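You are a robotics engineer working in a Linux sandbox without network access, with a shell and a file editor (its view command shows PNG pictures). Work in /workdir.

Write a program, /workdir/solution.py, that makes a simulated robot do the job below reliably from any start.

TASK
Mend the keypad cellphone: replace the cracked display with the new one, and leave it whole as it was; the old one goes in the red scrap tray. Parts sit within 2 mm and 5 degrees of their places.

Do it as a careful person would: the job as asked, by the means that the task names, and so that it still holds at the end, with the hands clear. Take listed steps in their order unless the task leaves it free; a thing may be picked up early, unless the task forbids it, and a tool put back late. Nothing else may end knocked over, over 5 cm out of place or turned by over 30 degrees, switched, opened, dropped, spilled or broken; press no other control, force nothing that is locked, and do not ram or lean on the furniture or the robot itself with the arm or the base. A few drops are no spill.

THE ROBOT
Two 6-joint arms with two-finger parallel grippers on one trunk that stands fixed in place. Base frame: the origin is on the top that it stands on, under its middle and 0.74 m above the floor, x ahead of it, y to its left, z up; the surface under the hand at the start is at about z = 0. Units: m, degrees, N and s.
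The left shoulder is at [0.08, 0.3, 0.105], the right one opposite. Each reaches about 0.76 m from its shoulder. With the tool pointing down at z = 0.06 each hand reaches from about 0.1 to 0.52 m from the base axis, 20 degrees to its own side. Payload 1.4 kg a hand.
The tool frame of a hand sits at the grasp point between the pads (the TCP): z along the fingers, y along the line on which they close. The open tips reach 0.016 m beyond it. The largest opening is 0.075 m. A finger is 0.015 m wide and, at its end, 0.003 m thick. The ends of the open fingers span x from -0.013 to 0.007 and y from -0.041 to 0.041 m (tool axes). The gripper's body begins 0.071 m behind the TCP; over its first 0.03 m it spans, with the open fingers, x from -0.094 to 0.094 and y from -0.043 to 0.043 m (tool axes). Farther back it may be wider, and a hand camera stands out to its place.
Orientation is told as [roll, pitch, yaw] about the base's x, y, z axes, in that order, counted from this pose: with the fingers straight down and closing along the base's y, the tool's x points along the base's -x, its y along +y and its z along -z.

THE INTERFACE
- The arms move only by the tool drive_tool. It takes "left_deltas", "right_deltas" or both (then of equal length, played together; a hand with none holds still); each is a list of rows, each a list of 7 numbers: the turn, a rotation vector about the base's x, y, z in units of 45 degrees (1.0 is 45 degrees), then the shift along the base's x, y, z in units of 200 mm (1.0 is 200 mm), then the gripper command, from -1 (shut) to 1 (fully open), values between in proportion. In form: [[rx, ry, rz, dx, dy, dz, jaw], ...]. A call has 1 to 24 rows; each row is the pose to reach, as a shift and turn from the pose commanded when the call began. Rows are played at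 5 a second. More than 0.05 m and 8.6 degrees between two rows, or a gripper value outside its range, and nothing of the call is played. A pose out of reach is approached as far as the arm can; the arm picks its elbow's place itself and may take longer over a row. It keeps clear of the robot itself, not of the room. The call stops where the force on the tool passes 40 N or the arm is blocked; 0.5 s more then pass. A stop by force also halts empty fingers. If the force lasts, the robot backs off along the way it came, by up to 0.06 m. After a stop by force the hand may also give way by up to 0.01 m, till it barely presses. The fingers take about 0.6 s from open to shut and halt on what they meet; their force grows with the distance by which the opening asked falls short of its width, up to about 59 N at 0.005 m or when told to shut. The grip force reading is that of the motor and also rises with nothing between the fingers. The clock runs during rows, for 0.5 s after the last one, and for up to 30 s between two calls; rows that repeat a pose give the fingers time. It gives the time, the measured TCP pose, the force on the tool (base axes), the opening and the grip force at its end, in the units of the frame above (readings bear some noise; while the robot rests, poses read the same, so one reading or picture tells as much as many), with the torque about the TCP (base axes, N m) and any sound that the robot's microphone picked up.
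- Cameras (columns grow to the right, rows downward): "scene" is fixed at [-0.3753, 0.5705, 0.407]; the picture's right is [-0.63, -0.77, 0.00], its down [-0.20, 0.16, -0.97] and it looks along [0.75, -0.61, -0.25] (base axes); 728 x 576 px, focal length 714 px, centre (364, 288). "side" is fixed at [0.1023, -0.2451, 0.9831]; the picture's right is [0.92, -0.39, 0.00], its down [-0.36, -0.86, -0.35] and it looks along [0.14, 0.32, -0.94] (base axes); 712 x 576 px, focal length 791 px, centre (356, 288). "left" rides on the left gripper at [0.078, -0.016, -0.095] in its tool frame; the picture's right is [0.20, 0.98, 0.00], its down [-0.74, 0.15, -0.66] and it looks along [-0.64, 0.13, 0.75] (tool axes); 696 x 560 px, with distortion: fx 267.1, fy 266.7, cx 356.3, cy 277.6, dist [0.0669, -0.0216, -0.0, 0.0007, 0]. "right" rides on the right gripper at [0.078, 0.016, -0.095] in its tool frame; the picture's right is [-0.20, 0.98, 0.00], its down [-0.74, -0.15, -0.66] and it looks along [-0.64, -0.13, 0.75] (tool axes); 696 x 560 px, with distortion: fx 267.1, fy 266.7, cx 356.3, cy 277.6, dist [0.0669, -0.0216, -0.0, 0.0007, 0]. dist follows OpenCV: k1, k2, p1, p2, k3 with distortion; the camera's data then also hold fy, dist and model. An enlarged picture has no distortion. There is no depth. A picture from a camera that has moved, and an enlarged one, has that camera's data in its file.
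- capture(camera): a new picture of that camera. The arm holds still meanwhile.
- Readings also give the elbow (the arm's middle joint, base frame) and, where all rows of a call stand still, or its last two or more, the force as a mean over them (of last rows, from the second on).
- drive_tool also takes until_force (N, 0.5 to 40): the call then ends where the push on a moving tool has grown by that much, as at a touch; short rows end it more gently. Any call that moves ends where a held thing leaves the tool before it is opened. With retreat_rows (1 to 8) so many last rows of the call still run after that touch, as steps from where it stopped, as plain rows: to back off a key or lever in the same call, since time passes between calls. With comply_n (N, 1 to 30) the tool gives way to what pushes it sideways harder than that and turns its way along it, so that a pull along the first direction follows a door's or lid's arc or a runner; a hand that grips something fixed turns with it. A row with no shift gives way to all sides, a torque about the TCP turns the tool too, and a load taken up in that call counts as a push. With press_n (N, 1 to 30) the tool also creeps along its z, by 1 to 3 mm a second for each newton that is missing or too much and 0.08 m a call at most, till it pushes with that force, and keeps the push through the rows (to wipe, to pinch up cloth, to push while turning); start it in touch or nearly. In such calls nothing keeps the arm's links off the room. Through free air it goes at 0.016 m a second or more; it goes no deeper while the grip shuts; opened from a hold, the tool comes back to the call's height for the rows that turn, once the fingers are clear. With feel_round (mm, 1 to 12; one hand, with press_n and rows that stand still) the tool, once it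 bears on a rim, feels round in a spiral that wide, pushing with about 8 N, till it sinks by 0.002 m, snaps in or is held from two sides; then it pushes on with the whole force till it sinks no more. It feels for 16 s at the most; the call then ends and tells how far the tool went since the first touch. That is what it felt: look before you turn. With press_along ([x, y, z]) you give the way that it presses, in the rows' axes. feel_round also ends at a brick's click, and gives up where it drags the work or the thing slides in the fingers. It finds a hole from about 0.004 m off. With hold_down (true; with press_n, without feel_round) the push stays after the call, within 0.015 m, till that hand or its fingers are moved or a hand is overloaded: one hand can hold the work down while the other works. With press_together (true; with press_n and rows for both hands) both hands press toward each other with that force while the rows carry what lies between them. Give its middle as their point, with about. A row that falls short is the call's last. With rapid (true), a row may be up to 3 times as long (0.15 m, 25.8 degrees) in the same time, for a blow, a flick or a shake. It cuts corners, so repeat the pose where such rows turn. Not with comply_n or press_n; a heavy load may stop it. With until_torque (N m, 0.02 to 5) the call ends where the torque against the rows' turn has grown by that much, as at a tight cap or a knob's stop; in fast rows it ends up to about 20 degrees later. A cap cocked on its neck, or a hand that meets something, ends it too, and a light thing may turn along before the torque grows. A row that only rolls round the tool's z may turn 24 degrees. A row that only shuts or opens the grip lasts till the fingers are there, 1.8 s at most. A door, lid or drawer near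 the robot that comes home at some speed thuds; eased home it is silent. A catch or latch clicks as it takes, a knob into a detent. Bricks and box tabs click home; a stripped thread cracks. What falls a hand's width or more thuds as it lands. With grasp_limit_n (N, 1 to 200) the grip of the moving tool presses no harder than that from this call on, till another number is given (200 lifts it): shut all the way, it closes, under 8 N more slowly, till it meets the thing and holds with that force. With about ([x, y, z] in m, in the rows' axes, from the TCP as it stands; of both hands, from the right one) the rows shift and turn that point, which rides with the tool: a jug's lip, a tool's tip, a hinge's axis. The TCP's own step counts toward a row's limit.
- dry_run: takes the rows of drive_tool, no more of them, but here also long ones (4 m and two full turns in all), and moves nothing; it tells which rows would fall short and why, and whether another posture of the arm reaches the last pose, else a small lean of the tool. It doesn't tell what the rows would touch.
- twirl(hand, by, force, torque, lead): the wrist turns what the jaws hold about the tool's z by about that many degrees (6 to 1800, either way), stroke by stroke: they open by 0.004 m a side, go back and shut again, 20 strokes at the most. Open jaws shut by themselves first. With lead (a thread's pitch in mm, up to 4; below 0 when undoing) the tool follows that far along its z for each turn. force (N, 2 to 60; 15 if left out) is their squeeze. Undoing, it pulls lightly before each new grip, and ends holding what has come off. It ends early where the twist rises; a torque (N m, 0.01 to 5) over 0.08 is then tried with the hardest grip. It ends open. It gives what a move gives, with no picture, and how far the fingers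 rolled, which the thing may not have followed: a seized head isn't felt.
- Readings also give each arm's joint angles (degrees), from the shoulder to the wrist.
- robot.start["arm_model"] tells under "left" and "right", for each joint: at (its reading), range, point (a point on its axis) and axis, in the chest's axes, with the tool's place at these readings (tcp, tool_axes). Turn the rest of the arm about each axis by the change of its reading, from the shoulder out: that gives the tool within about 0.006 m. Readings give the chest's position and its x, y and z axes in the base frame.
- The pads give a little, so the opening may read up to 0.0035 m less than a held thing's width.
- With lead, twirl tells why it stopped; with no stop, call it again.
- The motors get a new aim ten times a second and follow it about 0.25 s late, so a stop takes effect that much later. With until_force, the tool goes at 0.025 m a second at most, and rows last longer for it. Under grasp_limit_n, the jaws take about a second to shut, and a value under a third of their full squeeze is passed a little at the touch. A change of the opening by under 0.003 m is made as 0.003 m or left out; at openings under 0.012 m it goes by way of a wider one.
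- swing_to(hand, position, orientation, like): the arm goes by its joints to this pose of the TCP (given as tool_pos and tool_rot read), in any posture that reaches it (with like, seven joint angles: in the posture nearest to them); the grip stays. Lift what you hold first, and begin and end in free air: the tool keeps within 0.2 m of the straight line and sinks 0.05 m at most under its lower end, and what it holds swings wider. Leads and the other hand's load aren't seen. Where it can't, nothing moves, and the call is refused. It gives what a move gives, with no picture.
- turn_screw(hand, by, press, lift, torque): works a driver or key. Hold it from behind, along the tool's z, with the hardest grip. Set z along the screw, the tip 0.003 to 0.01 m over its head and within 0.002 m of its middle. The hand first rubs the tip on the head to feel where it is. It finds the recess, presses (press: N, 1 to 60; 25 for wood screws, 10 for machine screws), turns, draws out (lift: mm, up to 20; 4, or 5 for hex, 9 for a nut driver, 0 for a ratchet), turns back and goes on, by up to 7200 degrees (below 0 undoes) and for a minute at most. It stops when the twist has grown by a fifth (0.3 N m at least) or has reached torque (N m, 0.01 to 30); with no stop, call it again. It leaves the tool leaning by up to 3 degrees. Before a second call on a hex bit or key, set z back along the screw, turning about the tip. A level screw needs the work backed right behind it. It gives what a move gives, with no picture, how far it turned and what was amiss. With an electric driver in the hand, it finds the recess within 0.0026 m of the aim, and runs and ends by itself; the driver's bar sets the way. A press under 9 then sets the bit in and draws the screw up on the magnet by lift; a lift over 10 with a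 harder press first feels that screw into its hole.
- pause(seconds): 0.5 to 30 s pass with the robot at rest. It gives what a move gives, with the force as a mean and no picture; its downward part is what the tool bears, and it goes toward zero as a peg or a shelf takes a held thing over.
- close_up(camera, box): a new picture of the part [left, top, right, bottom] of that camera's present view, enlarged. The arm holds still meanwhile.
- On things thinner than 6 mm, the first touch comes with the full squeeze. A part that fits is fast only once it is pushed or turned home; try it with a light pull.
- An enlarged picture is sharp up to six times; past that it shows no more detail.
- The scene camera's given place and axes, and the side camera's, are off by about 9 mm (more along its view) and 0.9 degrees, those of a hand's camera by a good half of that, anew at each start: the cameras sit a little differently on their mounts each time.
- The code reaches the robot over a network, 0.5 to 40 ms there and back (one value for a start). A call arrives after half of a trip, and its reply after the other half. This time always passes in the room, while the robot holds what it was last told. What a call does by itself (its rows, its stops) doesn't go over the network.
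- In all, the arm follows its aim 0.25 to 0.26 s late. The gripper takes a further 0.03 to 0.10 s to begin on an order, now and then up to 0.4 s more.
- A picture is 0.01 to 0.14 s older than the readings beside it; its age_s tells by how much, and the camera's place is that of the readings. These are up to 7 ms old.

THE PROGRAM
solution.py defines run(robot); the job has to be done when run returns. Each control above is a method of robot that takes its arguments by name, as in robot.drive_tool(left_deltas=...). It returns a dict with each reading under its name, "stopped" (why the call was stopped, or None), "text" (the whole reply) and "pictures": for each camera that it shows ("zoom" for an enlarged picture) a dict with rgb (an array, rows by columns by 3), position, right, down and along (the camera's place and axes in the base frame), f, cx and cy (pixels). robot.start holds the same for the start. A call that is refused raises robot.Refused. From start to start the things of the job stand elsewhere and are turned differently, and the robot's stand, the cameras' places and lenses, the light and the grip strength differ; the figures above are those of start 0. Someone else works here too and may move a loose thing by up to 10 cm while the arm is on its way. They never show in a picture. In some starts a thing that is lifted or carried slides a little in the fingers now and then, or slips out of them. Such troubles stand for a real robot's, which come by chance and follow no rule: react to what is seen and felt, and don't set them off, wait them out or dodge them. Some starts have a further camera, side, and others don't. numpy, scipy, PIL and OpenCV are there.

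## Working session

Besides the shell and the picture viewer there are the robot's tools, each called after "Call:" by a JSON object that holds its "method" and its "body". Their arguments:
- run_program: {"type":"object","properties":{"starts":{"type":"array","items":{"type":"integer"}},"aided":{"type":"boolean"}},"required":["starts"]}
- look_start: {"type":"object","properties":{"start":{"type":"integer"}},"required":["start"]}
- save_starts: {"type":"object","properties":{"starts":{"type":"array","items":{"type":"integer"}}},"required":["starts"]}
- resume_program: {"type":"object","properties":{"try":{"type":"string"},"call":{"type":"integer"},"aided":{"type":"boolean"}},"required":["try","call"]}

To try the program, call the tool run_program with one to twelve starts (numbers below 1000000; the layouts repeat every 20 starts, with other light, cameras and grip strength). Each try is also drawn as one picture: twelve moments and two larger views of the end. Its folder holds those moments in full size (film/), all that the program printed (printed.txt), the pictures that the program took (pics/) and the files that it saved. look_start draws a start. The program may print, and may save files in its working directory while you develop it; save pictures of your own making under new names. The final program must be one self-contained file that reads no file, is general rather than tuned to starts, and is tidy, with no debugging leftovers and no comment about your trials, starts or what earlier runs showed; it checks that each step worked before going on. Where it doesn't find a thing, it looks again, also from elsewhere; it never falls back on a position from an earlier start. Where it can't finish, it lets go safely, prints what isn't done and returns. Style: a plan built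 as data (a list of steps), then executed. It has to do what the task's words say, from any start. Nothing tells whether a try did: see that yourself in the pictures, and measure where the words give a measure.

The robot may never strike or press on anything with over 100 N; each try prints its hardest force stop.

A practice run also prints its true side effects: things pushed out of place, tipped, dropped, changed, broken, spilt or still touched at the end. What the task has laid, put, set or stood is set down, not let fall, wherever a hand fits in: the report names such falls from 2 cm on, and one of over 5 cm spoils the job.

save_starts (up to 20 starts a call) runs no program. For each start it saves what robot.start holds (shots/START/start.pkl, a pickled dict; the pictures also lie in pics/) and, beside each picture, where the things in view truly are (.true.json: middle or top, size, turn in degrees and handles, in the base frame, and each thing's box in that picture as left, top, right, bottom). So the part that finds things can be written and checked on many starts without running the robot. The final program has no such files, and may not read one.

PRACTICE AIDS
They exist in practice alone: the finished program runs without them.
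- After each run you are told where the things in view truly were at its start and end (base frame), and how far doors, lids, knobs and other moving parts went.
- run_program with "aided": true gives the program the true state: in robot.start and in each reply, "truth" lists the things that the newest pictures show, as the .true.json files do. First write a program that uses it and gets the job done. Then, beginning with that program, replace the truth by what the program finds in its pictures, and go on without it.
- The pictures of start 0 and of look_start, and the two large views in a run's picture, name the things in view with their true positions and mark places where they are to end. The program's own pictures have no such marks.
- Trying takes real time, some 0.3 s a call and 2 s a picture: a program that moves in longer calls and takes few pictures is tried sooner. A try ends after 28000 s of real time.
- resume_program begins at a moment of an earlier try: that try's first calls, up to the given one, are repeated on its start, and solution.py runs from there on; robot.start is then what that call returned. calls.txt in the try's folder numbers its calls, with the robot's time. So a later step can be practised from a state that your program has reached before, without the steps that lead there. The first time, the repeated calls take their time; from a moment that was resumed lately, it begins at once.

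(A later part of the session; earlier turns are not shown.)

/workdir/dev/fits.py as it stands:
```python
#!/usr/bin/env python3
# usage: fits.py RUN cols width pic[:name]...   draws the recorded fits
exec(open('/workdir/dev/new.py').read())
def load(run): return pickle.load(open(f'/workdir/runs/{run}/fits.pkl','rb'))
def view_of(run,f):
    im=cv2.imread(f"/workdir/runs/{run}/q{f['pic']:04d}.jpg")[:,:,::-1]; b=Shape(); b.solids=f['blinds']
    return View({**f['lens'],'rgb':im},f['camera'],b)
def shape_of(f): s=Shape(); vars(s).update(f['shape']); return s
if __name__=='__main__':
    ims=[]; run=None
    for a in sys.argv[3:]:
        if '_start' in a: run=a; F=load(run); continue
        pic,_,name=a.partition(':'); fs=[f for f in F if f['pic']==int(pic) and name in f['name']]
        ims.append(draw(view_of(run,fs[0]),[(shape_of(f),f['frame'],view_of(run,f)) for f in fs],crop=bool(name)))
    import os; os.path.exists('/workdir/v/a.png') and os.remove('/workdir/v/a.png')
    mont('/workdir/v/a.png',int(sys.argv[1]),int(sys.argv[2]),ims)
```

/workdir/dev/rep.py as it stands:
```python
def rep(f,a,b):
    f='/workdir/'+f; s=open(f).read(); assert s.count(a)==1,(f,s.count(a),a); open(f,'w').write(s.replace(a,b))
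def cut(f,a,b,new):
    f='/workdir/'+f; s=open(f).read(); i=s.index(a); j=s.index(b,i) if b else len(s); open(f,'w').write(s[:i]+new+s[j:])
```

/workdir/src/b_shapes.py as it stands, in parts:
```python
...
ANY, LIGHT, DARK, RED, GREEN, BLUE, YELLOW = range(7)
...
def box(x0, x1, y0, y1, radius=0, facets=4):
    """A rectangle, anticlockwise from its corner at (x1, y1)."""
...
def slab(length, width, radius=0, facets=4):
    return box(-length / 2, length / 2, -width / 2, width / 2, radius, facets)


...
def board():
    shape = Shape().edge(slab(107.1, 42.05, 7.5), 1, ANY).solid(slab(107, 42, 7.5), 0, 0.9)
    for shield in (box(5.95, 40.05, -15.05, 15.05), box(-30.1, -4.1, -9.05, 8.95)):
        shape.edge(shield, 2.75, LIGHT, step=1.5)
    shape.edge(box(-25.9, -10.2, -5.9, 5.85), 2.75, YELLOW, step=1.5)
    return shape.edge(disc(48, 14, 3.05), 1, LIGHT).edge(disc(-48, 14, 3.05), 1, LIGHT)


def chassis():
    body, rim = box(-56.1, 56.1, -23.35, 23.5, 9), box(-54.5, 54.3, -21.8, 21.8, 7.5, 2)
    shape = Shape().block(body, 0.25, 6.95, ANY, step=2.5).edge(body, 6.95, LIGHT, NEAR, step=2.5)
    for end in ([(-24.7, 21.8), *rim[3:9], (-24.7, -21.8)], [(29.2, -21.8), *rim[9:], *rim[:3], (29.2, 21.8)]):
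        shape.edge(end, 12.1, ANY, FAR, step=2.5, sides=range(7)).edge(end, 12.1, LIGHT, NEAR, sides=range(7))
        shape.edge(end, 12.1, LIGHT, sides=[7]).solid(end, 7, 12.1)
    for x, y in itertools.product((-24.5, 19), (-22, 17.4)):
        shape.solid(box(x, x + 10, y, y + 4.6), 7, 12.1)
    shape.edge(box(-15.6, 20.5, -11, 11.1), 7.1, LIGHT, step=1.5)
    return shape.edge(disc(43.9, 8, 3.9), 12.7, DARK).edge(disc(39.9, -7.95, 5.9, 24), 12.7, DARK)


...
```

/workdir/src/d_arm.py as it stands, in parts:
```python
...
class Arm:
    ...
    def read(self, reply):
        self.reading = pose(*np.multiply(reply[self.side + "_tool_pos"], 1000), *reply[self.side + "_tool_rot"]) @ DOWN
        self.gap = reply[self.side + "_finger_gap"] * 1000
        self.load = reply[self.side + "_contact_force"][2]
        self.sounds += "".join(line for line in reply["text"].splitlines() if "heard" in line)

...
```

```bash
cd /workdir; cat > /tmp/e.py <<'E'
exec(open('dev/rep.py').read())
rep('src/b_shapes.py','slab(107.1, 42.05, 7.5), 1, ANY','slab(107.1, 42.05, 7), 1, ANY')
rep('src/b_shapes.py','box(-25.9, -10.2, -5.9, 5.85)','box(-26, -10, -6, 6)')
rep('src/b_shapes.py','box(-56.1, 56.1, -23.35, 23.5, 9)','box(-56.1, 56.1, -23.35, 23.5, 8.7)')
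E
python3 /tmp/e.py; dev/mk.sh
```

```text
1302 solution.py
```

Call:
{"method": "run_program", "body": {"starts": [40,41,42,43,44,45,46,47,49,50,51,52], "aided": true}}

```text
start 40: the program ran to its end; ended at 576 s after 380 calls; force stops 0; side effects: none; picture: runs/024_start40/film.png
truly, at the start (base frame, m): new display middle [0.192, 0.005, 0.014], turned -107.0 degrees; grey chassis middle [0.305, 0.11, 0.031], turned -90.0 degrees; red back cover middle [0.305, 0.11, 0.035], turned -90.0 degrees; scrap top [0.365, -0.12, 0.004], turned -90.0 degrees; ribbed parts rest middle [0.3, 0.335, 0.006], turned -90.0 degrees; leaflet middle [0.567, 0.212, 0.133], turned -77.0 degrees; red scrap tray middle [0.365, -0.12, 0.013], turned -90.0 degrees; spare part rest middle [0.192, 0.005, 0.006], turned -107.0 degrees
truly, at the end (base frame, m): new display middle [0.305, 0.092, 0.025], turned -90.0 degrees; grey chassis middle [0.305, 0.11, 0.031], turned -90.0 degrees; red back cover middle [0.305, 0.11, 0.035], turned -90.0 degrees; cracked display middle [0.368, -0.118, 0.006], turned 90.0 degrees; scrap top [0.365, -0.12, 0.004], turned -90.0 degrees; ribbed parts rest middle [0.3, 0.335, 0.006], turned -90.0 degrees; red scrap tray middle [0.365, -0.12, 0.013], turned -90.0 degrees; leaflet middle [0.567, 0.212, 0.133], turned -77.0 degrees; spare part rest middle [0.192, 0.005, 0.006], turned -107.0 degrees
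The new display is in, the phone is whole again, and the cracked display lies in the scrap tray.
calls 380 t 575.8 cpu 55

start 41: the program ran to its end; ended at 542 s after 331 calls; force stops 0; side effects: none; picture: runs/024_start41/film.png
truly, at the start (base frame, m): new display middle [0.132, 0.017, 0.014], turned -120.0 degrees; grey chassis middle [0.255, 0.21, 0.031], turned -90.0 degrees; red back cover middle [0.255, 0.21, 0.035], turned -90.0 degrees; scrap top [0.315, -0.02, 0.004], turned -90.0 degrees; leaflet middle [0.528, 0.156, 0.133], turned -80.0 degrees; ribbed parts rest middle [0.25, 0.435, 0.006], turned -90.0 degrees; red scrap tray middle [0.315, -0.02, 0.013], turned -90.0 degrees; spare part rest middle [0.132, 0.017, 0.006], turned -120.0 degrees
truly, at the end (base frame, m): new display middle [0.255, 0.192, 0.025], turned -90.0 degrees; grey chassis middle [0.255, 0.21, 0.031], turned -90.0 degrees; red back cover middle [0.255, 0.21, 0.035], turned -90.0 degrees; cracked display middle [0.314, -0.023, 0.006], turned -90.0 degrees; scrap top [0.315, -0.02, 0.004], turned -90.0 degrees; ribbed parts rest middle [0.25, 0.435, 0.006], turned -90.0 degrees; leaflet middle [0.528, 0.156, 0.133], turned -80.0 degrees; red scrap tray middle [0.315, -0.02, 0.013], turned -90.0 degrees; spare part rest middle [0.133, 0.017, 0.006], turned -120.0 degrees
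The new display is in, the phone is whole again, and the cracked display lies in the scrap tray.
calls 331 t 542.2 cpu 49

start 42: the program ran to its end; ended at 622 s after 403 calls; force stops 0; side effects: none; picture: runs/024_start42/film.png
truly, at the start (base frame, m): new display middle [0.167, -0.149, 0.014], turned -127.0 degrees; grey chassis middle [0.355, 0.01, 0.031], turned -90.0 degrees; red back cover middle [0.355, 0.01, 0.035], turned -90.0 degrees; scrap top [0.415, -0.22, 0.004], turned -90.0 degrees; red scrap tray middle [0.415, -0.22, 0.013], turned -90.0 degrees; ribbed parts rest middle [0.35, 0.235, 0.006], turned -90.0 degrees; leaflet middle [0.579, 0.1, 0.133], turned -91.0 degrees; spare part rest middle [0.167, -0.149, 0.006], turned -127.0 degrees
truly, at the end (base frame, m): new display middle [0.355, -0.008, 0.025], turned -90.0 degrees; grey chassis middle [0.355, 0.01, 0.031], turned -90.0 degrees; red back cover middle [0.355, 0.01, 0.035], turned -90.0 degrees; cracked display middle [0.417, -0.221, 0.006], turned 89.0 degrees; scrap top [0.415, -0.22, 0.004], turned -90.0 degrees; ribbed parts rest middle [0.35, 0.235, 0.006], turned -90.0 degrees; red scrap tray middle [0.415, -0.22, 0.013], turned -90.0 degrees; spare part rest middle [0.167, -0.149, 0.006], turned -127.0 degrees; leaflet middle [0.579, 0.1, 0.133], turned -91.0 degrees
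180 discard cracked display !! the cracked display slipped from the fingers
197 discard cracked display !! the cracked display slipped from the fingers
The new display is in, the phone is whole again, and the cracked display lies in the scrap tray.
calls 403 t 621.9 cpu 61

start 43: the program ran to its end; ended at 643 s after 402 calls; force stops 0; side effects: none; picture: runs/024_start43/film.png
truly, at the start (base frame, m): new display middle [0.175, 0.039, 0.014], turned -109.0 degrees; grey chassis middle [0.355, 0.16, 0.031], turned -90.0 degrees; red back cover middle [0.355, 0.16, 0.035], turned -90.0 degrees; scrap top [0.415, -0.07, 0.004], turned -90.0 degrees; ribbed parts rest middle [0.35, 0.385, 0.006], turned -90.0 degrees; red scrap tray middle [0.415, -0.07, 0.013], turned -90.0 degrees; leaflet middle [0.627, 0.099, 0.133], turned -101.0 degrees; spare part rest middle [0.175, 0.039, 0.006], turned -109.0 degrees
truly, at the end (base frame, m): new display middle [0.355, 0.142, 0.025], turned -90.0 degrees; long green board middle [0.356, 0.16, 0.029], turned -90.0 degrees; grey chassis middle [0.355, 0.16, 0.031], turned -90.0 degrees; red back cover middle [0.355, 0.16, 0.035], turned -89.0 degrees; cracked display middle [0.414, -0.07, 0.006], turned -89.0 degrees; scrap top [0.415, -0.07, 0.004], turned -90.0 degrees; ribbed parts rest middle [0.35, 0.385, 0.006], turned -90.0 degrees; red scrap tray middle [0.415, -0.07, 0.013], turned -90.0 degrees; spare part rest middle [0.175, 0.039, 0.006], turned -109.0 degrees; leaflet middle [0.627, 0.099, 0.133], turned -101.0 degrees
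131 put_aside board  !! the board slipped from the fingers
The new display is in, the phone is whole again, and the cracked display lies in the scrap tray.
calls 402 t 643.2 cpu 56

start 44: the program ran to its end; ended at 531 s after 352 calls; force stops 0; side effects: none; picture: runs/024_start44/film.png
truly, at the start (base frame, m): new display middle [0.124, 0.001, 0.014], turned -91.0 degrees; grey chassis middle [0.255, 0.11, 0.031], turned -90.0 degrees; red back cover middle [0.255, 0.11, 0.035], turned -90.0 degrees; scrap top [0.315, -0.12, 0.004], turned -90.0 degrees; leaflet middle [0.543, 0.197, 0.133], turned -92.0 degrees; ribbed parts rest middle [0.25, 0.335, 0.006], turned -90.0 degrees; red scrap tray middle [0.315, -0.12, 0.013], turned -90.0 degrees; spare part rest middle [0.124, 0.001, 0.006], turned -91.0 degrees
truly, at the end (base frame, m): new display middle [0.255, 0.092, 0.025], turned -90.0 degrees; grey chassis middle [0.255, 0.11, 0.031], turned -90.0 degrees; red back cover middle [0.255, 0.11, 0.035], turned -90.0 degrees; cracked display middle [0.316, -0.119, 0.006], turned -90.0 degrees; scrap top [0.315, -0.12, 0.004], turned -90.0 degrees; ribbed parts rest middle [0.25, 0.335, 0.006], turned -90.0 degrees; leaflet middle [0.543, 0.197, 0.133], turned -92.0 degrees; red scrap tray middle [0.315, -0.12, 0.013], turned -90.0 degrees; spare part rest middle [0.124, 0.001, 0.006], turned -91.0 degrees
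The new display is in, the phone is whole again, and the cracked display lies in the scrap tray.
calls 352 t 531.1 cpu 51

start 45: the program ran to its end; ended at 606 s after 406 calls; force stops 0; side effects: none; picture: runs/024_start45/film.png
truly, at the start (base frame, m): new display middle [0.183, -0.111, 0.014], turned -90.0 degrees; grey chassis middle [0.355, 0.01, 0.031], turned -90.0 degrees; red back cover middle [0.355, 0.01, 0.035], turned -90.0 degrees; scrap top [0.415, -0.22, 0.004], turned -90.0 degrees; ribbed parts rest middle [0.35, 0.235, 0.006], turned -90.0 degrees; red scrap tray middle [0.415, -0.22, 0.013], turned -90.0 degrees; spare part rest middle [0.183, -0.111, 0.006], turned -90.0 degrees; leaflet middle [0.594, 0.021, 0.133], turned -95.0 degrees
truly, at the end (base frame, m): new display middle [0.355, -0.008, 0.025], turned -90.0 degrees; long green board middle [0.356, 0.01, 0.029], turned -90.0 degrees; white battery middle [0.355, 0.007, 0.034], turned -90.0 degrees; grey chassis middle [0.355, 0.01, 0.031], turned -90.0 degrees; red back cover middle [0.355, 0.01, 0.035], turned -90.0 degrees; cracked display middle [0.416, -0.22, 0.006], turned -90.0 degrees; scrap top [0.415, -0.22, 0.004], turned -90.0 degrees; ribbed parts rest middle [0.35, 0.235, 0.006], turned -90.0 degrees; red scrap tray middle [0.415, -0.22, 0.013], turned -90.0 degrees; spare part rest middle [0.183, -0.111, 0.006], turned -90.0 degrees; leaflet middle [0.594, 0.021, 0.133], turned -95.0 degrees
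99 put_aside chassis !! the chassis slipped from the fingers
193 discard cracked display !! the cracked display slipped from the fingers
The new display is in, the phone is whole again, and the cracked display lies in the scrap tray.
calls 406 t 605.7 cpu 61

start 46: the program ran to its end; ended at 661 s after 417 calls; force stops 0; side effects: kp scrap was pushed out of place; picture: runs/024_start46/film.png
truly, at the start (base frame, m): new display middle [0.227, 0.094, 0.014], turned -116.0 degrees; grey chassis middle [0.355, 0.16, 0.031], turned -90.0 degrees; red back cover middle [0.355, 0.16, 0.035], turned -90.0 degrees; scrap top [0.415, -0.07, 0.004], turned -90.0 degrees; ribbed parts rest middle [0.35, 0.385, 0.006], turned -90.0 degrees; red scrap tray middle [0.415, -0.07, 0.013], turned -90.0 degrees; leaflet middle [0.625, 0.124, 0.133], turned -104.0 degrees; spare part rest middle [0.227, 0.094, 0.006], turned -116.0 degrees
truly, at the end (base frame, m): new display middle [0.355, 0.142, 0.025], turned -90.0 degrees; long green board middle [0.356, 0.161, 0.029], turned -90.0 degrees; white battery middle [0.355, 0.157, 0.034], turned -90.0 degrees; grey chassis middle [0.355, 0.16, 0.031], turned -90.0 degrees; red back cover middle [0.355, 0.16, 0.035], turned -90.0 degrees; cracked display middle [0.487, -0.102, 0.006], turned -91.0 degrees; scrap top [0.486, -0.102, 0.004], turned -91.0 degrees; ribbed parts rest middle [0.35, 0.385, 0.006], turned -90.0 degrees; spare part rest middle [0.227, 0.094, 0.006], turned -116.0 degrees; red scrap tray middle [0.486, -0.102, 0.013], turned -91.0 degrees; leaflet middle [0.655, 0.121, 0.133], turned -97.0 degrees
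37 put_aside back cover  !! the phone is not where it was
189 discard cracked display !! the scrap tray is not where it was
The new display is in, the phone is whole again, and the cracked display lies in the scrap tray.
calls 417 t 660.5 cpu 66

start 47: the program ran to its end; ended at 594 s after 364 calls; force stops 0; side effects: none; picture: runs/024_start47/film.png
truly, at the start (base frame, m): new display middle [0.203, -0.103, 0.014], turned -60.0 degrees; grey chassis middle [0.355, 0.06, 0.031], turned -90.0 degrees; red back cover middle [0.355, 0.06, 0.035], turned -90.0 degrees; scrap top [0.415, -0.17, 0.004], turned -90.0 degrees; ribbed parts rest middle [0.35, 0.285, 0.006], turned -90.0 degrees; red scrap tray middle [0.415, -0.17, 0.013], turned -90.0 degrees; spare part rest middle [0.203, -0.103, 0.006], turned -60.0 degrees; leaflet middle [0.648, 0.113, 0.133], turned -92.0 degrees
truly, at the end (base frame, m): new display middle [0.355, 0.042, 0.025], turned -90.0 degrees; grey chassis middle [0.355, 0.06, 0.031], turned -90.0 degrees; red back cover middle [0.355, 0.06, 0.035], turned -90.0 degrees; cracked display middle [0.418, -0.168, 0.006], turned -90.0 degrees; scrap top [0.415, -0.17, 0.004], turned -90.0 degrees; ribbed parts rest middle [0.35, 0.285, 0.006], turned -90.0 degrees; red scrap tray middle [0.415, -0.17, 0.013], turned -90.0 degrees; spare part rest middle [0.203, -0.103, 0.006], turned -60.0 degrees; leaflet middle [0.648, 0.113, 0.133], turned -92.0 degrees
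The new display is in, the phone is whole again, and the cracked display lies in the scrap tray.
calls 364 t 594.0 cpu 51

start 49: the program ran to its end; ended at 598 s after 387 calls; force stops 0; side effects: none; picture: runs/024_start49/film.png
truly, at the start (base frame, m): new display middle [0.191, 0.083, 0.014], turned -65.0 degrees; grey chassis middle [0.355, 0.21, 0.031], turned -90.0 degrees; red back cover middle [0.355, 0.21, 0.035], turned -90.0 degrees; scrap top [0.415, -0.02, 0.004], turned -90.0 degrees; ribbed parts rest middle [0.35, 0.435, 0.006], turned -90.0 degrees; leaflet middle [0.641, 0.19, 0.133], turned -87.0 degrees; red scrap tray middle [0.415, -0.02, 0.013], turned -90.0 degrees; spare part rest middle [0.191, 0.083, 0.006], turned -65.0 degrees
truly, at the end (base frame, m): new display middle [0.355, 0.192, 0.025], turned -90.0 degrees; grey chassis middle [0.355, 0.21, 0.031], turned -90.0 degrees; red back cover middle [0.355, 0.21, 0.035], turned -90.0 degrees; cracked display middle [0.416, -0.019, 0.006], turned -90.0 degrees; scrap top [0.415, -0.02, 0.004], turned -90.0 degrees; ribbed parts rest middle [0.35, 0.435, 0.006], turned -90.0 degrees; spare part rest middle [0.191, 0.083, 0.006], turned -65.0 degrees; leaflet middle [0.641, 0.19, 0.133], turned -87.0 degrees; red scrap tray middle [0.415, -0.02, 0.013], turned -90.0 degrees
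The new display is in, the phone is whole again, and the cracked display lies in the scrap tray.
calls 387 t 598.0 cpu 52

start 50: the program ran to its end; ended at 669 s after 438 calls; force stops 0; side effects: none; picture: runs/024_start50/film.png
truly, at the start (base frame, m): new display middle [0.184, -0.141, 0.014], turned -119.0 degrees; grey chassis middle [0.305, 0.06, 0.031], turned -90.0 degrees; red back cover middle [0.305, 0.06, 0.035], turned -90.0 degrees; scrap top [0.365, -0.17, 0.004], turned -90.0 degrees; ribbed parts rest middle [0.3, 0.285, 0.006], turned -90.0 degrees; red scrap tray middle [0.365, -0.17, 0.013], turned -90.0 degrees; leaflet middle [0.558, 0.136, 0.133], turned -91.0 degrees; spare part rest middle [0.184, -0.141, 0.006], turned -119.0 degrees
truly, at the end (base frame, m): new display middle [0.305, 0.042, 0.025], turned -90.0 degrees; grey chassis middle [0.305, 0.06, 0.031], turned -90.0 degrees; red back cover middle [0.305, 0.06, 0.035], turned -90.0 degrees; cracked display middle [0.369, -0.171, 0.006], turned 90.0 degrees; scrap top [0.365, -0.17, 0.004], turned -90.0 degrees; ribbed parts rest middle [0.3, 0.285, 0.006], turned -90.0 degrees; red scrap tray middle [0.365, -0.17, 0.013], turned -90.0 degrees; spare part rest middle [0.184, -0.141, 0.006], turned -119.0 degrees; leaflet middle [0.558, 0.136, 0.133], turned -91.0 degrees
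The new display is in, the phone is whole again, and the cracked display lies in the scrap tray.
calls 438 t 668.5 cpu 59

start 51: the program ran to its end; ended at 626 s after 384 calls; force stops 0; side effects: none; picture: runs/024_start51/film.png
truly, at the start (base frame, m): new display middle [0.285, -0.15, 0.014], turned -76.0 degrees; grey chassis middle [0.355, 0.01, 0.031], turned -90.0 degrees; red back cover middle [0.355, 0.01, 0.035], turned -90.0 degrees; scrap top [0.415, -0.22, 0.004], turned -90.0 degrees; red scrap tray middle [0.415, -0.22, 0.013], turned -90.0 degrees; ribbed parts rest middle [0.35, 0.235, 0.006], turned -90.0 degrees; spare part rest middle [0.285, -0.15, 0.006], turned -76.0 degrees; leaflet middle [0.606, 0.131, 0.133], turned -98.0 degrees
truly, at the end (base frame, m): new display middle [0.355, -0.008, 0.025], turned -90.0 degrees; grey chassis middle [0.355, 0.01, 0.031], turned -90.0 degrees; red back cover middle [0.355, 0.01, 0.035], turned -90.0 degrees; cracked display middle [0.418, -0.221, 0.006], turned 89.0 degrees; scrap top [0.415, -0.22, 0.004], turned -90.0 degrees; ribbed parts rest middle [0.35, 0.235, 0.006], turned -90.0 degrees; red scrap tray middle [0.415, -0.22, 0.013], turned -90.0 degrees; spare part rest middle [0.285, -0.15, 0.006], turned -76.0 degrees; leaflet middle [0.606, 0.131, 0.133], turned -98.0 degrees
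211 put_in new display !! the new display is not where it was
The new display is in, the phone is whole again, and the cracked display lies in the scrap tray.
calls 384 t 626.1 cpu 54

start 52: the program ran to its end; ended at 580 s after 372 calls; force stops 0; side effects: none; picture: runs/024_start52/film.png
truly, at the start (base frame, m): new display middle [0.134, -0.021, 0.014], turned -54.0 degrees; grey chassis middle [0.255, 0.06, 0.031], turned -90.0 degrees; red back cover middle [0.255, 0.06, 0.035], turned -90.0 degrees; scrap top [0.315, -0.17, 0.004], turned -90.0 degrees; red scrap tray middle [0.315, -0.17, 0.013], turned -90.0 degrees; ribbed parts rest middle [0.25, 0.285, 0.006], turned -90.0 degrees; leaflet middle [0.488, 0.045, 0.133], turned -92.0 degrees; spare part rest middle [0.134, -0.021, 0.006], turned -54.0 degrees
truly, at the end (base frame, m): new display middle [0.255, 0.042, 0.025], turned -90.0 degrees; grey chassis middle [0.255, 0.06, 0.031], turned -90.0 degrees; red back cover middle [0.255, 0.06, 0.035], turned -90.0 degrees; cracked display middle [0.316, -0.169, 0.006], turned -90.0 degrees; scrap top [0.315, -0.17, 0.004], turned -90.0 degrees; ribbed parts rest middle [0.25, 0.285, 0.006], turned -90.0 degrees; red scrap tray middle [0.315, -0.17, 0.013], turned -90.0 degrees; leaflet middle [0.488, 0.045, 0.133], turned -92.0 degrees; spare part rest middle [0.134, -0.021, 0.006], turned -54.0 degrees
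The new display is in, the phone is whole again, and the cracked display lies in the scrap tray.
calls 372 t 580.1 cpu 52
```

```bash
cd /workdir; python3 dev/digest.py 024; awk '$1>=19 && $1<=50' runs/024_start46/log.txt | cut -c1-220
```

```text
40 tilt 2 grasp 3 3 2 2 2 3 3 2 2 2 3 | guide 4+2 3+1 4+1 3+1 12+2 | seat 0.2/-0.1 0.1/0.3 0.2/-0.1 0.2/0.3 0.3/2.2 | low |
41 tilt 1 grasp 2 2 2 1 2 3 1 2 3 2 | guide 3+1 3+1 2+1 2+1 4+1 | seat 0.3/-0.3 0.6/-0.3 0.1/-0.2 0.3/0.2 0.1/0.0 | low |
42 tilt 8 grasp 3 3 2 2 3 6 2 4 4 2 2 2 3 | guide 4+1 2+1 5+2 3+1 2+1 | seat 0.7/0.8 0.9/-0.0 0.1/-0.2 0.4/0.8 0.1/-0.2 | low ribb64 | 180:cracked display slipped from the fingers 197:cracked display slipped from the fingers
43 tilt 1 grasp 3 3 2 1 1 2 2 6 3 3 3 4 | guide 3+1 2+1 3+1 6+1 3+1 | seat 0.5/-0.1 0.5/0.0 0.1/-0.2 0.3/0.2 0.1/-0.1 | low | 131:board slipped from the fingers
44 tilt 1 grasp 2 3 3 2 2 3 3 2 2 3 3 | guide 3+0 4+1 3+1 4+1 2+1 | seat 0.5/0.4 0.5/0.0 0.0/-0.2 0.3/0.6 0.0/-0.2 | low |
45 tilt 4 grasp 5 2 2 2 2 2 3 3 5 2 2 3 3 | guide 4+2 2+1 3+1 4+1 2+1 | seat 0.3/-0.1 0.5/0.2 0.1/-0.1 0.2/0.2 0.1/0.2 | low | 99:chassis slipped from the fingers 193:cracked display slipped from the fingers
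46 tilt 5 grasp 1 2 2 2 2 2 3 4 2 3 3 3 | guide 5+0 3+1 4+1 2+1 3+1 | seat 0.5/-0.1 0.8/0.1 0.1/-0.1 0.2/0.4 0.1/0.2 | low phon34 scra26 | 37:phone is not where it was 189:scrap tray is not where it was
47 tilt 2 grasp 2 2 2 1 5 2 3 3 3 3 3 | guide 3+1 4+1 2+1 2+1 2+1 | seat 0.4/0.2 0.7/0.4 0.1/0.0 0.3/0.5 0.1/0.2 | low |
49 tilt 1 grasp 5 4 2 1 2 2 6 2 4 3 5 | guide 1+1 6+1 3+1 5+1 1+1 | seat 0.1/0.1 0.6/0.3 0.2/0.1 0.3/0.5 0.2/0.4 | low |
50 tilt 1 grasp 4 3 3 2 2 3 3 2 2 3 3 | guide 29+13 2+1 2+1 4+1 3+1 | seat 0.3/0.1 0.2/0.4 0.3/-0.2 0.1/0.3 0.3/0.2 | low |
51 tilt 3 grasp 3 4 3 2 4 2 1 2 2 3 3 3 | guide 2+0 2+1 3+2 3+1 2+1 | seat 0.4/0.1 0.3/0.0 0.3/-0.0 0.2/0.2 0.2/0.1 | low new8 | 211:new display is not where it was
52 tilt 1 grasp 3 3 4 2 2 2 2 2 4 2 3 | guide 9+0 3+1 3+1 5+1 3+1 | seat 0.2/0.3 0.4/-0.1 0.7/0.0 0.5/0.3 0.1/0.1 | low ribb67 |
  19   search q19 spare part's rest 0.90/82 moved [202.30 -82.54 -23.27 3.40 -3.11 -142.83] at [205.99 138.52 -23.27 3.40 -3.11 -28.35] 0.3s
  20   search q20 spare part's rest 0.83/81 moved [2.71 -3.46 3.52 0.14 0.18 179.86] at [206.48 134.09 -19.82 -3.27 3.28 151.51] 0.2s
  20 -- inspect right spare part's rest t=22.1
  21    r 11x[-32.14 170.99 -0.20 1.71 -0.95 18.22]  T [183.30 102.80 158.70 5.78 -1.23 132.28] F [-1.9, -7.0, -2.9] gap 75.0  
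  22   search q22 spare part's rest 0.73/100 moved [-1.21 -1.42 -7.66 4.31 -2.56 2.67] at [196.63 131.23 -7.66 4.31 -2.55 154.16] 0.2s
  22 -- find ribbed rest  t=25.5
  23    r 24x[158.23 -419.86 -1.93 -2.88 3.65 -75.96]  T [339.90 -330.30 161.59 6.70 3.92 58.26] F [3.8, 0.6, 0.6] gap 75.0  
  24    r 7x[-15.53 -29.92 -0.17 0.02 0.37 -6.51]  T [324.40 -359.60 160.69 7.10 4.02 51.77] F [3.6, 0.3, 1.1] gap 75.0  
  25    l 5x[4.87 -24.77 0.60 0.28 -0.04 -5.20]  T [329.00 323.40 131.00 0.20 -0.20 -55.10] F [-0.6, 0.6, 0.1] gap 75.0  
  26   search q26 ribbed rest 0.96/224 moved [-30.44 59.25 0.90 -4.07 0.72 144.21] at [360.18 382.26 0.90 -4.07 0.72 89.11] 0.5s
  27   search q27 ribbed rest 0.98/228 moved [-0.02 0.00 0.11 0.03 0.02 0.01] at [360.16 382.24 1.02 -4.04 0.74 89.12] 0.5s
  27 -- find phone  t=34.6
  28    l 5x[0.07 0.03 -1.00 0.05 0.28 0.10]  T [328.70 323.30 129.91 -2.75 2.86 -55.17] F [1.5, 0.4, 1.8] gap 75.0  
  29   search q29 phone 0.63/336 moved [142.59 -74.63 7.79 -1.65 -0.26 -36.43] at [348.88 163.63 7.79 -1.65 -0.26 -91.60] 1.6s
  30   search q30 phone 0.79/316 moved [3.66 6.26 -8.09 3.07 1.50 1.59] at [354.80 159.76 -0.46 1.41 1.29 -90.06] 1.2s
  30 -- inspect left back cover t=37.2
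  31    l 11x[23.09 -166.41 0.10 0.06 0.13 -31.02]  T [351.70 156.60 128.58 -4.42 2.63 -86.10] F [1.4, -0.2, 0.1] gap 75.0  
  32   search q32 back cover 0.98/162 moved [7.40 -3.56 -1.08 -2.34 -0.73 -0.68] at [348.23 149.49 30.11 -2.34 -0.73 -90.70] 0.4s
  32 -- inspect left spare part's rest t=43.0
  33    l 10x[-143.16 -17.35 -1.20 0.13 0.29 -21.26]  T [208.80 140.50 127.18 -5.28 2.93 -108.13] F [2.7, -1.2, 1.4] gap 75.0  
  34   search q34 spare part's rest 0.73/100 moved [-36.58 82.71 -34.47 1.14 -2.02 -1.36] at [205.75 48.86 -34.46 1.14 -2.02 153.02] 0.2s
  35   search q35 new display 1.00/138 moved [8.76 -29.04 33.04 0.14 -0.11 90.01] at [217.56 78.99 45.04 0.14 -0.11 -117.04] 0.3s
  35 truth new display [227.0, 94.0, 14.0] -116.0 0; grey chassis [355.0, 160.0, 31.0] -90.0 0; red back cover [355.0, 160.0, 35.0] -90.0 0; spare part rest [227.0, 94.0, 6.0] -116.0 0; ribbed parts rest [350.0, 385.0, 6
  35 == put_aside back cover  t=46.0
  35 -- take_out back cover t=46.0
  35 -- grasp left back cover phone t=46.0
  36    l 10x[140.21 9.23 -81.80 -4.48 -0.18 17.21]  T [330.50 151.80 87.30 -5.31 0.15 -89.73] F [-8.4, -4.2, 21.8] gap 54.0  
  37   search q37 phone 0.34/589 moved [47.04 11.03 1.81 4.74 3.57 0.85] at [357.47 101.96 0.90 2.39 2.86 -90.00] 1.3s
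  37 !! Lost('the phone is not where it was')
  37 truth new display [227.0, 94.0, 14.0] -116.0 0; grey chassis [355.0, 160.0, 31.0] -90.0 0; red back cover [355.0, 160.0, 35.0] -90.0 0; spare part rest [227.0, 94.0, 6.0] -116.0 0; ribbed parts rest [350.0, 385.0, 6
  37 == recover  t=49.2
  37 -- find_again phone t=49.2
  37 -- find phone   t=49.2
  38    l 6x[-31.41 22.47 74.70 3.36 -2.63 2.15]  T [317.00 169.50 152.80 0.63 2.29 -89.13] F [0.5, -0.5, -1.3] gap 55.0  
  39   search q39 phone 0.69/645 moved [20.24 34.40 34.14 -0.03 -0.31 -1.85] at [351.71 149.79 34.14 -0.03 -0.31 -90.98] 1.7s
  40   search q40 phone 0.74/645 moved [-0.20 -0.15 0.00 0.15 0.30 0.22] at [351.56 149.99 34.14 0.12 -0.00 -90.75] 1.8s
  40 truth new display [227.0, 94.0, 14.0] -116.0 0; grey chassis [355.0, 160.0, 31.0] -90.0 0; red back cover [355.0, 160.0, 35.0] -90.0 0; spare part rest [227.0, 94.0, 6.0] -116.0 0; ribbed parts rest [350.0, 385.0, 6
  40 == put_aside back cover  t=52.3
  40 -- take_out back cover t=52.3
  40 -- grasp left back cover phone t=52.3
  41    l 5x[34.32 -19.50 -38.72 -2.24 0.43 -1.75]  T [349.50 154.80 80.92 0.15 1.05 -89.87] F [-2.9, 2.5, -1.8] gap 55.0  
  42   search q42 phone 0.84/512 moved [-0.53 1.79 -0.28 0.13 -0.18 0.19] at [353.11 150.51 -0.28 0.13 -0.18 -90.56] 1.1s
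  43    l 5x[3.43 -4.03 -1.22 -1.22 0.00 -0.75]  T [354.70 149.70 80.92 0.10 -0.18 -90.60] F [2.3, -1.6, 1.8] gap 55.0  
  44    l 5x[-1.77 1.07 -14.82 0.18 0.10 0.04]  T [352.70 150.70 67.42 0.10 -0.18 -90.60] F [0.9, -1.0, 0.8] gap 55.0  
  45   search q45 phone 0.87/479 moved [0.17 -0.24 0.61 0.06 0.04 0.00] at [352.69 150.61 0.61 0.06 0.04 -90.56] 0.9s
  46    l 10x[-0.04 -0.07 -10.60 0.15 0.02 0.03]  T [353.40 150.70 55.91 -0.07 0.27 -90.72] F [1.2, -1.0, 0.7] gap 55.0  
  47   track q47 phone 0.88/450 moved [0.37 -0.06 -0.46 0.07 -0.01 -0.04] at [352.56 150.20 -0.46 0.07 -0.01 -90.59] 0.1s
  48    l 10x[-0.69 -0.31 -6.10 -0.21 -0.07 0.07]  T [352.30 151.00 49.97 -0.14 -0.02 -90.60] F [1.0, -1.1, 0.3] gap 55.0  
  49   track q49 phone 0.87/440 moved [-0.31 0.18 0.11 0.01 -0.03 0.14] at [352.67 150.51 0.11 0.01 -0.03 -90.46] 0.1s
  50    l 3x[0.00 0.00 -0.00 0.00 0.00 0.00] {'grasp_limit_n': 200} T [352.70 151.20 49.85 -0.05 -0.09 -90.60] F [1.9, -4.2, 4.9] gap 46.8  
```

View /workdir/runs/024_start46/film.png

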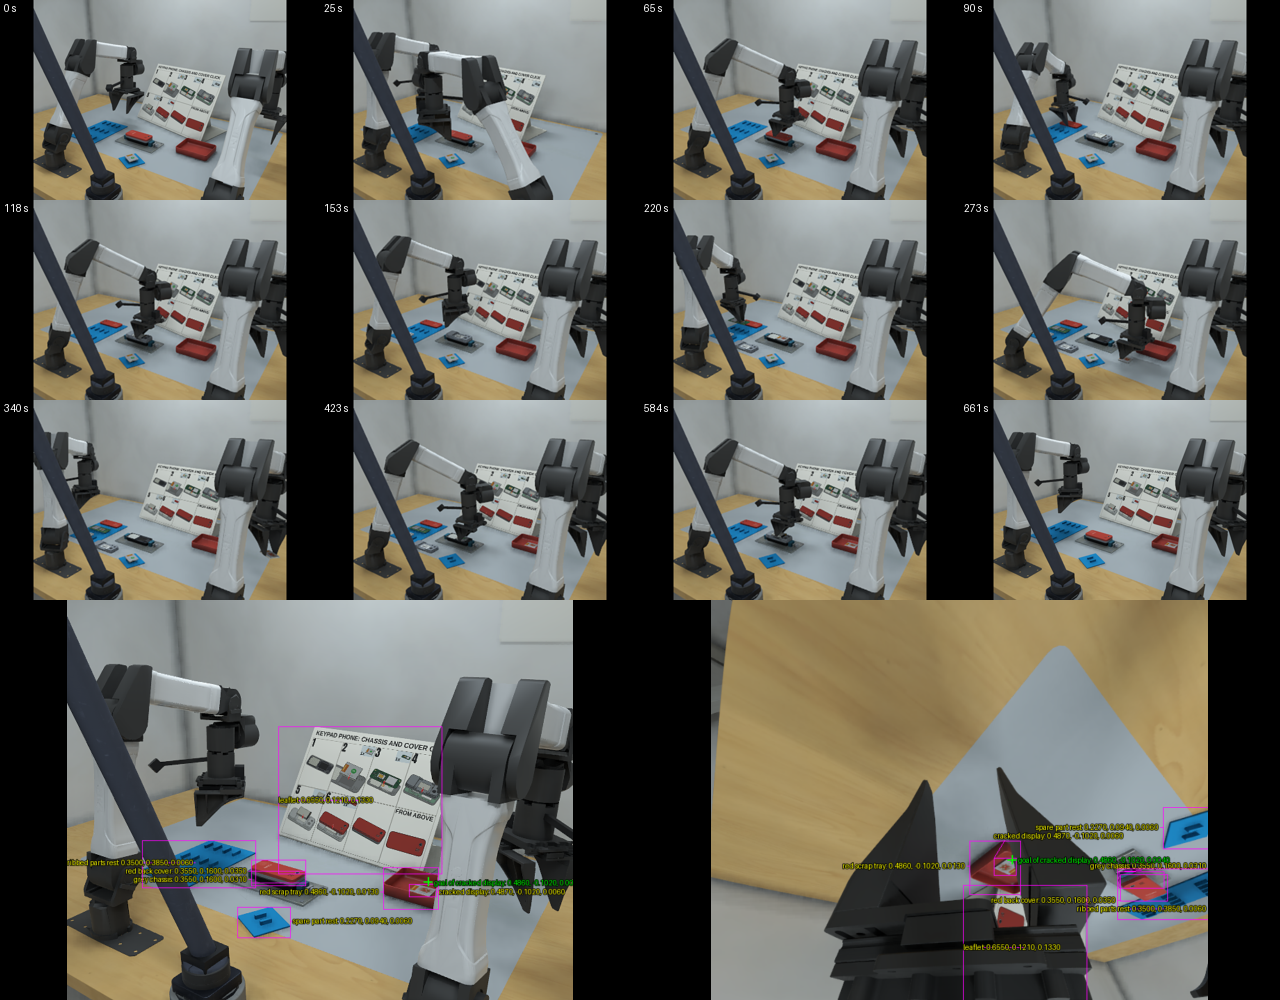

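```bash
cd /workdir; python3 dev/fits.py 2 700 024_start46 19 20 22 34; awk '$1>=4 && $1<=19' runs/024_start46/log.txt | cut -c1-200;  awk '$1>=180 && $1<=205' runs/024_start46/log.txt | cut -c1-220
```

```text
   4   track q4 shape96 1.00/84 moved [3.13 -1.48 -3.56 -0.21 -0.18 0.20] at [325.98 -301.17 132.38 179.39 -0.22 179.20] 0.0s
   4 truth new display [227.0, 94.0, 14.0] -116.0 0; grey chassis [355.0, 160.0, 31.0] -90.0 0; red back cover [355.0, 160.0, 35.0] -90.0 0; ribbed parts rest [350.0, 385.0, 6.0] -90.0 0; spare part r
   4 == survey  t=3.7
   4 -- find scrap tray  t=3.7
   5    l 13x[-5.20 48.89 0.80 0.29 -0.36 -50.40]  T [324.20 348.20 129.40 -0.20 -0.20 -49.80] F [1.9, -1.5, 0.0] gap 75.0  
   6    r 16x[-0.03 23.13 1.20 -0.13 -0.58 65.60]  T [328.30 -277.10 131.30 0.10 -0.50 65.20] F [3.2, 0.1, 0.5] gap 75.0  
   7   search q7 scrap tray 0.47/86 moved [-4.08 164.84 8.03 0.44 14.79 -158.30] at [176.95 -211.66 8.03 0.44 14.79 -93.10] 0.3s
   8   search q8 scrap tray 0.46/84 moved [-4.86 2.03 6.65 -0.94 -1.18 179.68] at [179.09 -208.77 15.71 -1.30 -15.97 86.57] 0.2s
   9    r 8x[-34.37 112.00 -1.30 -0.51 0.01 24.80]  T [292.00 -164.40 128.70 0.20 -0.10 89.90] F [0.4, -1.3, -1.0] gap 75.0  
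  10   search q10 scrap tray 0.95/105 moved [120.53 -133.16 10.28 5.13 2.26 -179.37] at [425.37 -44.10 10.28 5.13 2.26 -89.47] 0.3s
  11   search q11 scrap tray 0.81/105 moved [1.77 -2.14 2.19 -0.00 -0.31 0.32] at [423.07 -45.97 12.20 5.13 1.92 -89.18] 0.4s
  11 -- find spare part's rest  t=13.5
  12    r 8x[37.07 -112.17 1.30 -0.14 -0.17 -24.90]  T [332.60 -277.70 133.91 4.46 1.73 66.07] F [2.1, 2.2, 1.1] gap 75.0  
  13   search q13 spare part's rest 0.43/100 moved [-37.51 75.31 0.35 1.22 -1.95 -65.94] at [248.55 -281.45 0.35 1.22 -1.95 0.13] 0.3s
  14   search q14 spare part's rest 0.44/95 moved [0.02 -0.02 -0.00 -0.72 -0.16 0.07] at [248.57 -281.46 0.35 0.50 -2.11 0.20] 0.3s
  15    r 8x[-38.67 112.60 -0.90 0.05 0.71 24.00]  T [295.20 -163.90 130.81 5.19 2.10 89.60] F [3.2, 1.6, 0.9] gap 75.0  
  16   search q16 spare part's rest 0.33/58 moved [90.27 -123.04 -2.62 11.50 1.25 82.93] at [418.87 -74.49 -2.62 11.50 1.25 172.52] 0.3s
  17   search q17 spare part's rest 0.41/66 moved [6.64 -6.27 3.44 -11.51 3.10 7.70] at [413.13 -66.85 -0.64 0.07 2.75 -179.31] 0.2s
  18    r 8x[-80.23 84.97 2.20 0.12 -0.08 25.50]  T [214.70 -79.80 133.21 5.09 1.90 114.48] F [1.9, 1.4, -0.3] gap 75.0  
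  19   search q19 spare part's rest 0.90/82 moved [202.30 -82.54 -23.27 3.40 -3.11 -142.83] at [205.99 138.52 -23.27 3.40 -3.11 -28.35] 0.3s
 180    r 10x[-0.41 -1.35 -0.82 -0.60 -0.12 -0.16]  T [292.82 -71.31 55.49 -0.71 -0.05 91.68] F [-0.8, -1.6, 1.3] gap 41.0  
 181   track q181 cracked display 0.99/191 moved [-0.53 -0.54 -0.15 -0.14 -0.06 -0.02] at [292.69 -72.00 31.06 0.46 0.01 -88.76] 0.0s
 182    r 10x[-0.14 -0.48 -6.88 -0.01 0.20 -0.35]  T [292.72 -72.41 48.69 -0.61 0.05 91.59] F [-1.2, -0.1, 1.1] gap 41.0  
 183   track q183 cracked display 0.94/191 moved [0.46 0.32 0.08 0.06 -0.05 -0.10] at [293.02 -72.45 31.15 0.52 -0.04 -88.86] 0.0s
 184    r 3x[0.00 0.00 -0.00 0.00 0.00 0.00] {'grasp_limit_n': 20} T [292.62 -72.51 48.19 -0.61 -0.05 91.58] F [2.2, 3.6, 5.3] gap 34.0  
 185    r 7x[-0.88 -1.22 16.00 0.00 0.00 0.00]  T [293.42 -72.41 58.49 -0.60 0.15 91.59] F [0.1, 1.1, -2.3] gap 34.0  
 186   search q186 cracked display 0.99/155 moved [-0.04 -0.13 0.35 0.18 0.10 0.18] at [293.69 -72.37 41.79 0.70 -0.13 -88.66] 0.1s
 186 HOLD cracked display [0.07 -0.07 -0.70 0.02 -0.14 -179.75] tilt [0.57 5.16 0.00] shift [3.62 -90.11 31.29]
 186 -- lay_on right scrap tray t=301.7
 187    r 5x[0.00 0.00 7.51 0.00 0.00 -0.00]  T [293.32 -73.61 66.89 -0.51 0.25 91.50] F [-0.1, 1.0, -1.3] gap 34.0  
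 188    r 9x[122.24 -66.85 -0.89 -1.06 -0.42 -0.53]  T [414.82 -139.01 69.49 -0.16 -0.09 90.29] F [-3.6, -1.7, 0.2] gap 34.0  
 189   search q189 cracked display 0.82/155 moved [0.10 -0.07 0.39 -0.34 -0.94 0.14] at [414.88 -139.00 53.19 -0.09 -0.84 -89.82] 0.1s
 189   search q189 scrap tray 0.26/102 moved [25.06 -16.64 -0.78 -12.05 -0.84 -1.51] at [399.32 -165.65 -0.78 -12.04 -0.84 -90.78] 0.2s
 189 !! Lost('the scrap tray is not where it was')
 189 truth new display [227.0, 94.0, 14.0] -116.0 0; white battery [275.0, 385.0, 15.0] 90.0 0; grey chassis [249.0, 249.0, 6.0] -90.0 0; red back cover [428.0, 388.0, 10.0] 90.0 0; cracked display [415.0, -65.0, 22.0] -
 189 == recover  t=305.9
 189 -- find_again scrap tray t=305.9
 189 -- find scrap tray   t=305.9
 190    r 11x[-130.94 -94.90 91.80 -2.83 4.56 5.07]  T [285.82 -234.61 161.49 4.47 2.46 95.42] F [0.0, -0.4, -1.4] gap 34.0  
 191   search q191 scrap tray 0.28/148 moved [72.68 131.00 4.66 -0.01 8.34 -1.82] at [148.54 -174.62 4.66 -0.01 8.34 93.59] 0.5s
 192   search q192 scrap tray 0.27/148 moved [6.59 -1.71 4.04 -0.62 -3.27 -1.18] at [149.80 -167.42 7.70 -0.80 5.07 92.42] 0.4s
 193    r 8x[43.49 -106.99 -0.20 0.44 0.25 -24.93]  T [327.62 -343.41 162.19 4.41 2.06 71.59] F [0.5, -0.3, 1.2] gap 34.0  
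 194   search q194 scrap tray 0.62/66 moved [-114.35 -2.02 10.04 13.49 0.11 -71.26] at [293.42 -452.54 10.04 13.49 0.11 0.33] 0.4s
 195   search q195 scrap tray 0.62/64 moved [1.04 2.79 11.19 1.11 -11.12 2.55] at [294.48 -452.43 21.57 14.86 -11.29 0.18] 0.3s
 196    r 13x[-130.42 187.90 -0.90 0.06 0.42 48.87]  T [198.72 -155.21 158.79 5.23 1.94 119.47] F [3.1, 2.8, 0.7] gap 34.0  
 197   search q197 scrap tray 0.30/138 moved [-18.87 68.14 6.26 -0.73 -11.91 -29.99] at [148.68 -205.17 6.26 -0.73 -11.91 89.48] 0.5s
 198   search q198 scrap tray 0.30/137 moved [3.63 -1.23 7.97 -0.72 -10.46 -1.40] at [149.83 -203.28 14.82 -1.18 -22.38 88.14] 0.3s
 199    r 18x[130.90 -281.89 2.50 -0.26 -0.51 -69.40]  T [329.82 -437.71 162.19 4.50 1.78 51.17] F [-3.3, -0.1, -2.5] gap 34.0  
 200    l 5x[2.37 -22.17 -3.70 0.33 0.38 -5.30]  T [327.60 322.80 129.57 -3.16 3.57 -54.89] F [-1.6, 0.6, 0.1] gap 47.2  
 201   search q201 scrap tray 0.43/148 moved [-22.40 74.26 0.48 0.89 1.50 54.79] at [375.47 383.83 0.48 0.89 1.50 -0.10] 0.5s
 202   search q202 scrap tray 0.43/148 moved [0.90 -0.20 -0.26 -0.20 1.09 -0.13] at [376.36 383.64 0.19 0.69 2.59 -0.22] 0.4s
 203    l 9x[-22.80 -137.01 -1.30 0.16 -0.16 -30.20]  T [304.30 188.40 126.37 -3.41 3.83 -85.21] F [3.4, -1.5, 1.0] gap 47.2  
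 204   search q204 scrap tray 0.39/132 moved [-15.24 -146.44 -3.75 3.54 -0.29 -5.36] at [157.10 191.35 -3.75 3.54 -0.29 -90.57] 0.5s
 205   search q205 scrap tray 0.41/123 moved [-1.90 1.19 1.53 1.45 0.48 -0.21] at [158.21 193.24 -2.15 4.99 0.20 -90.75] 0.4s
```

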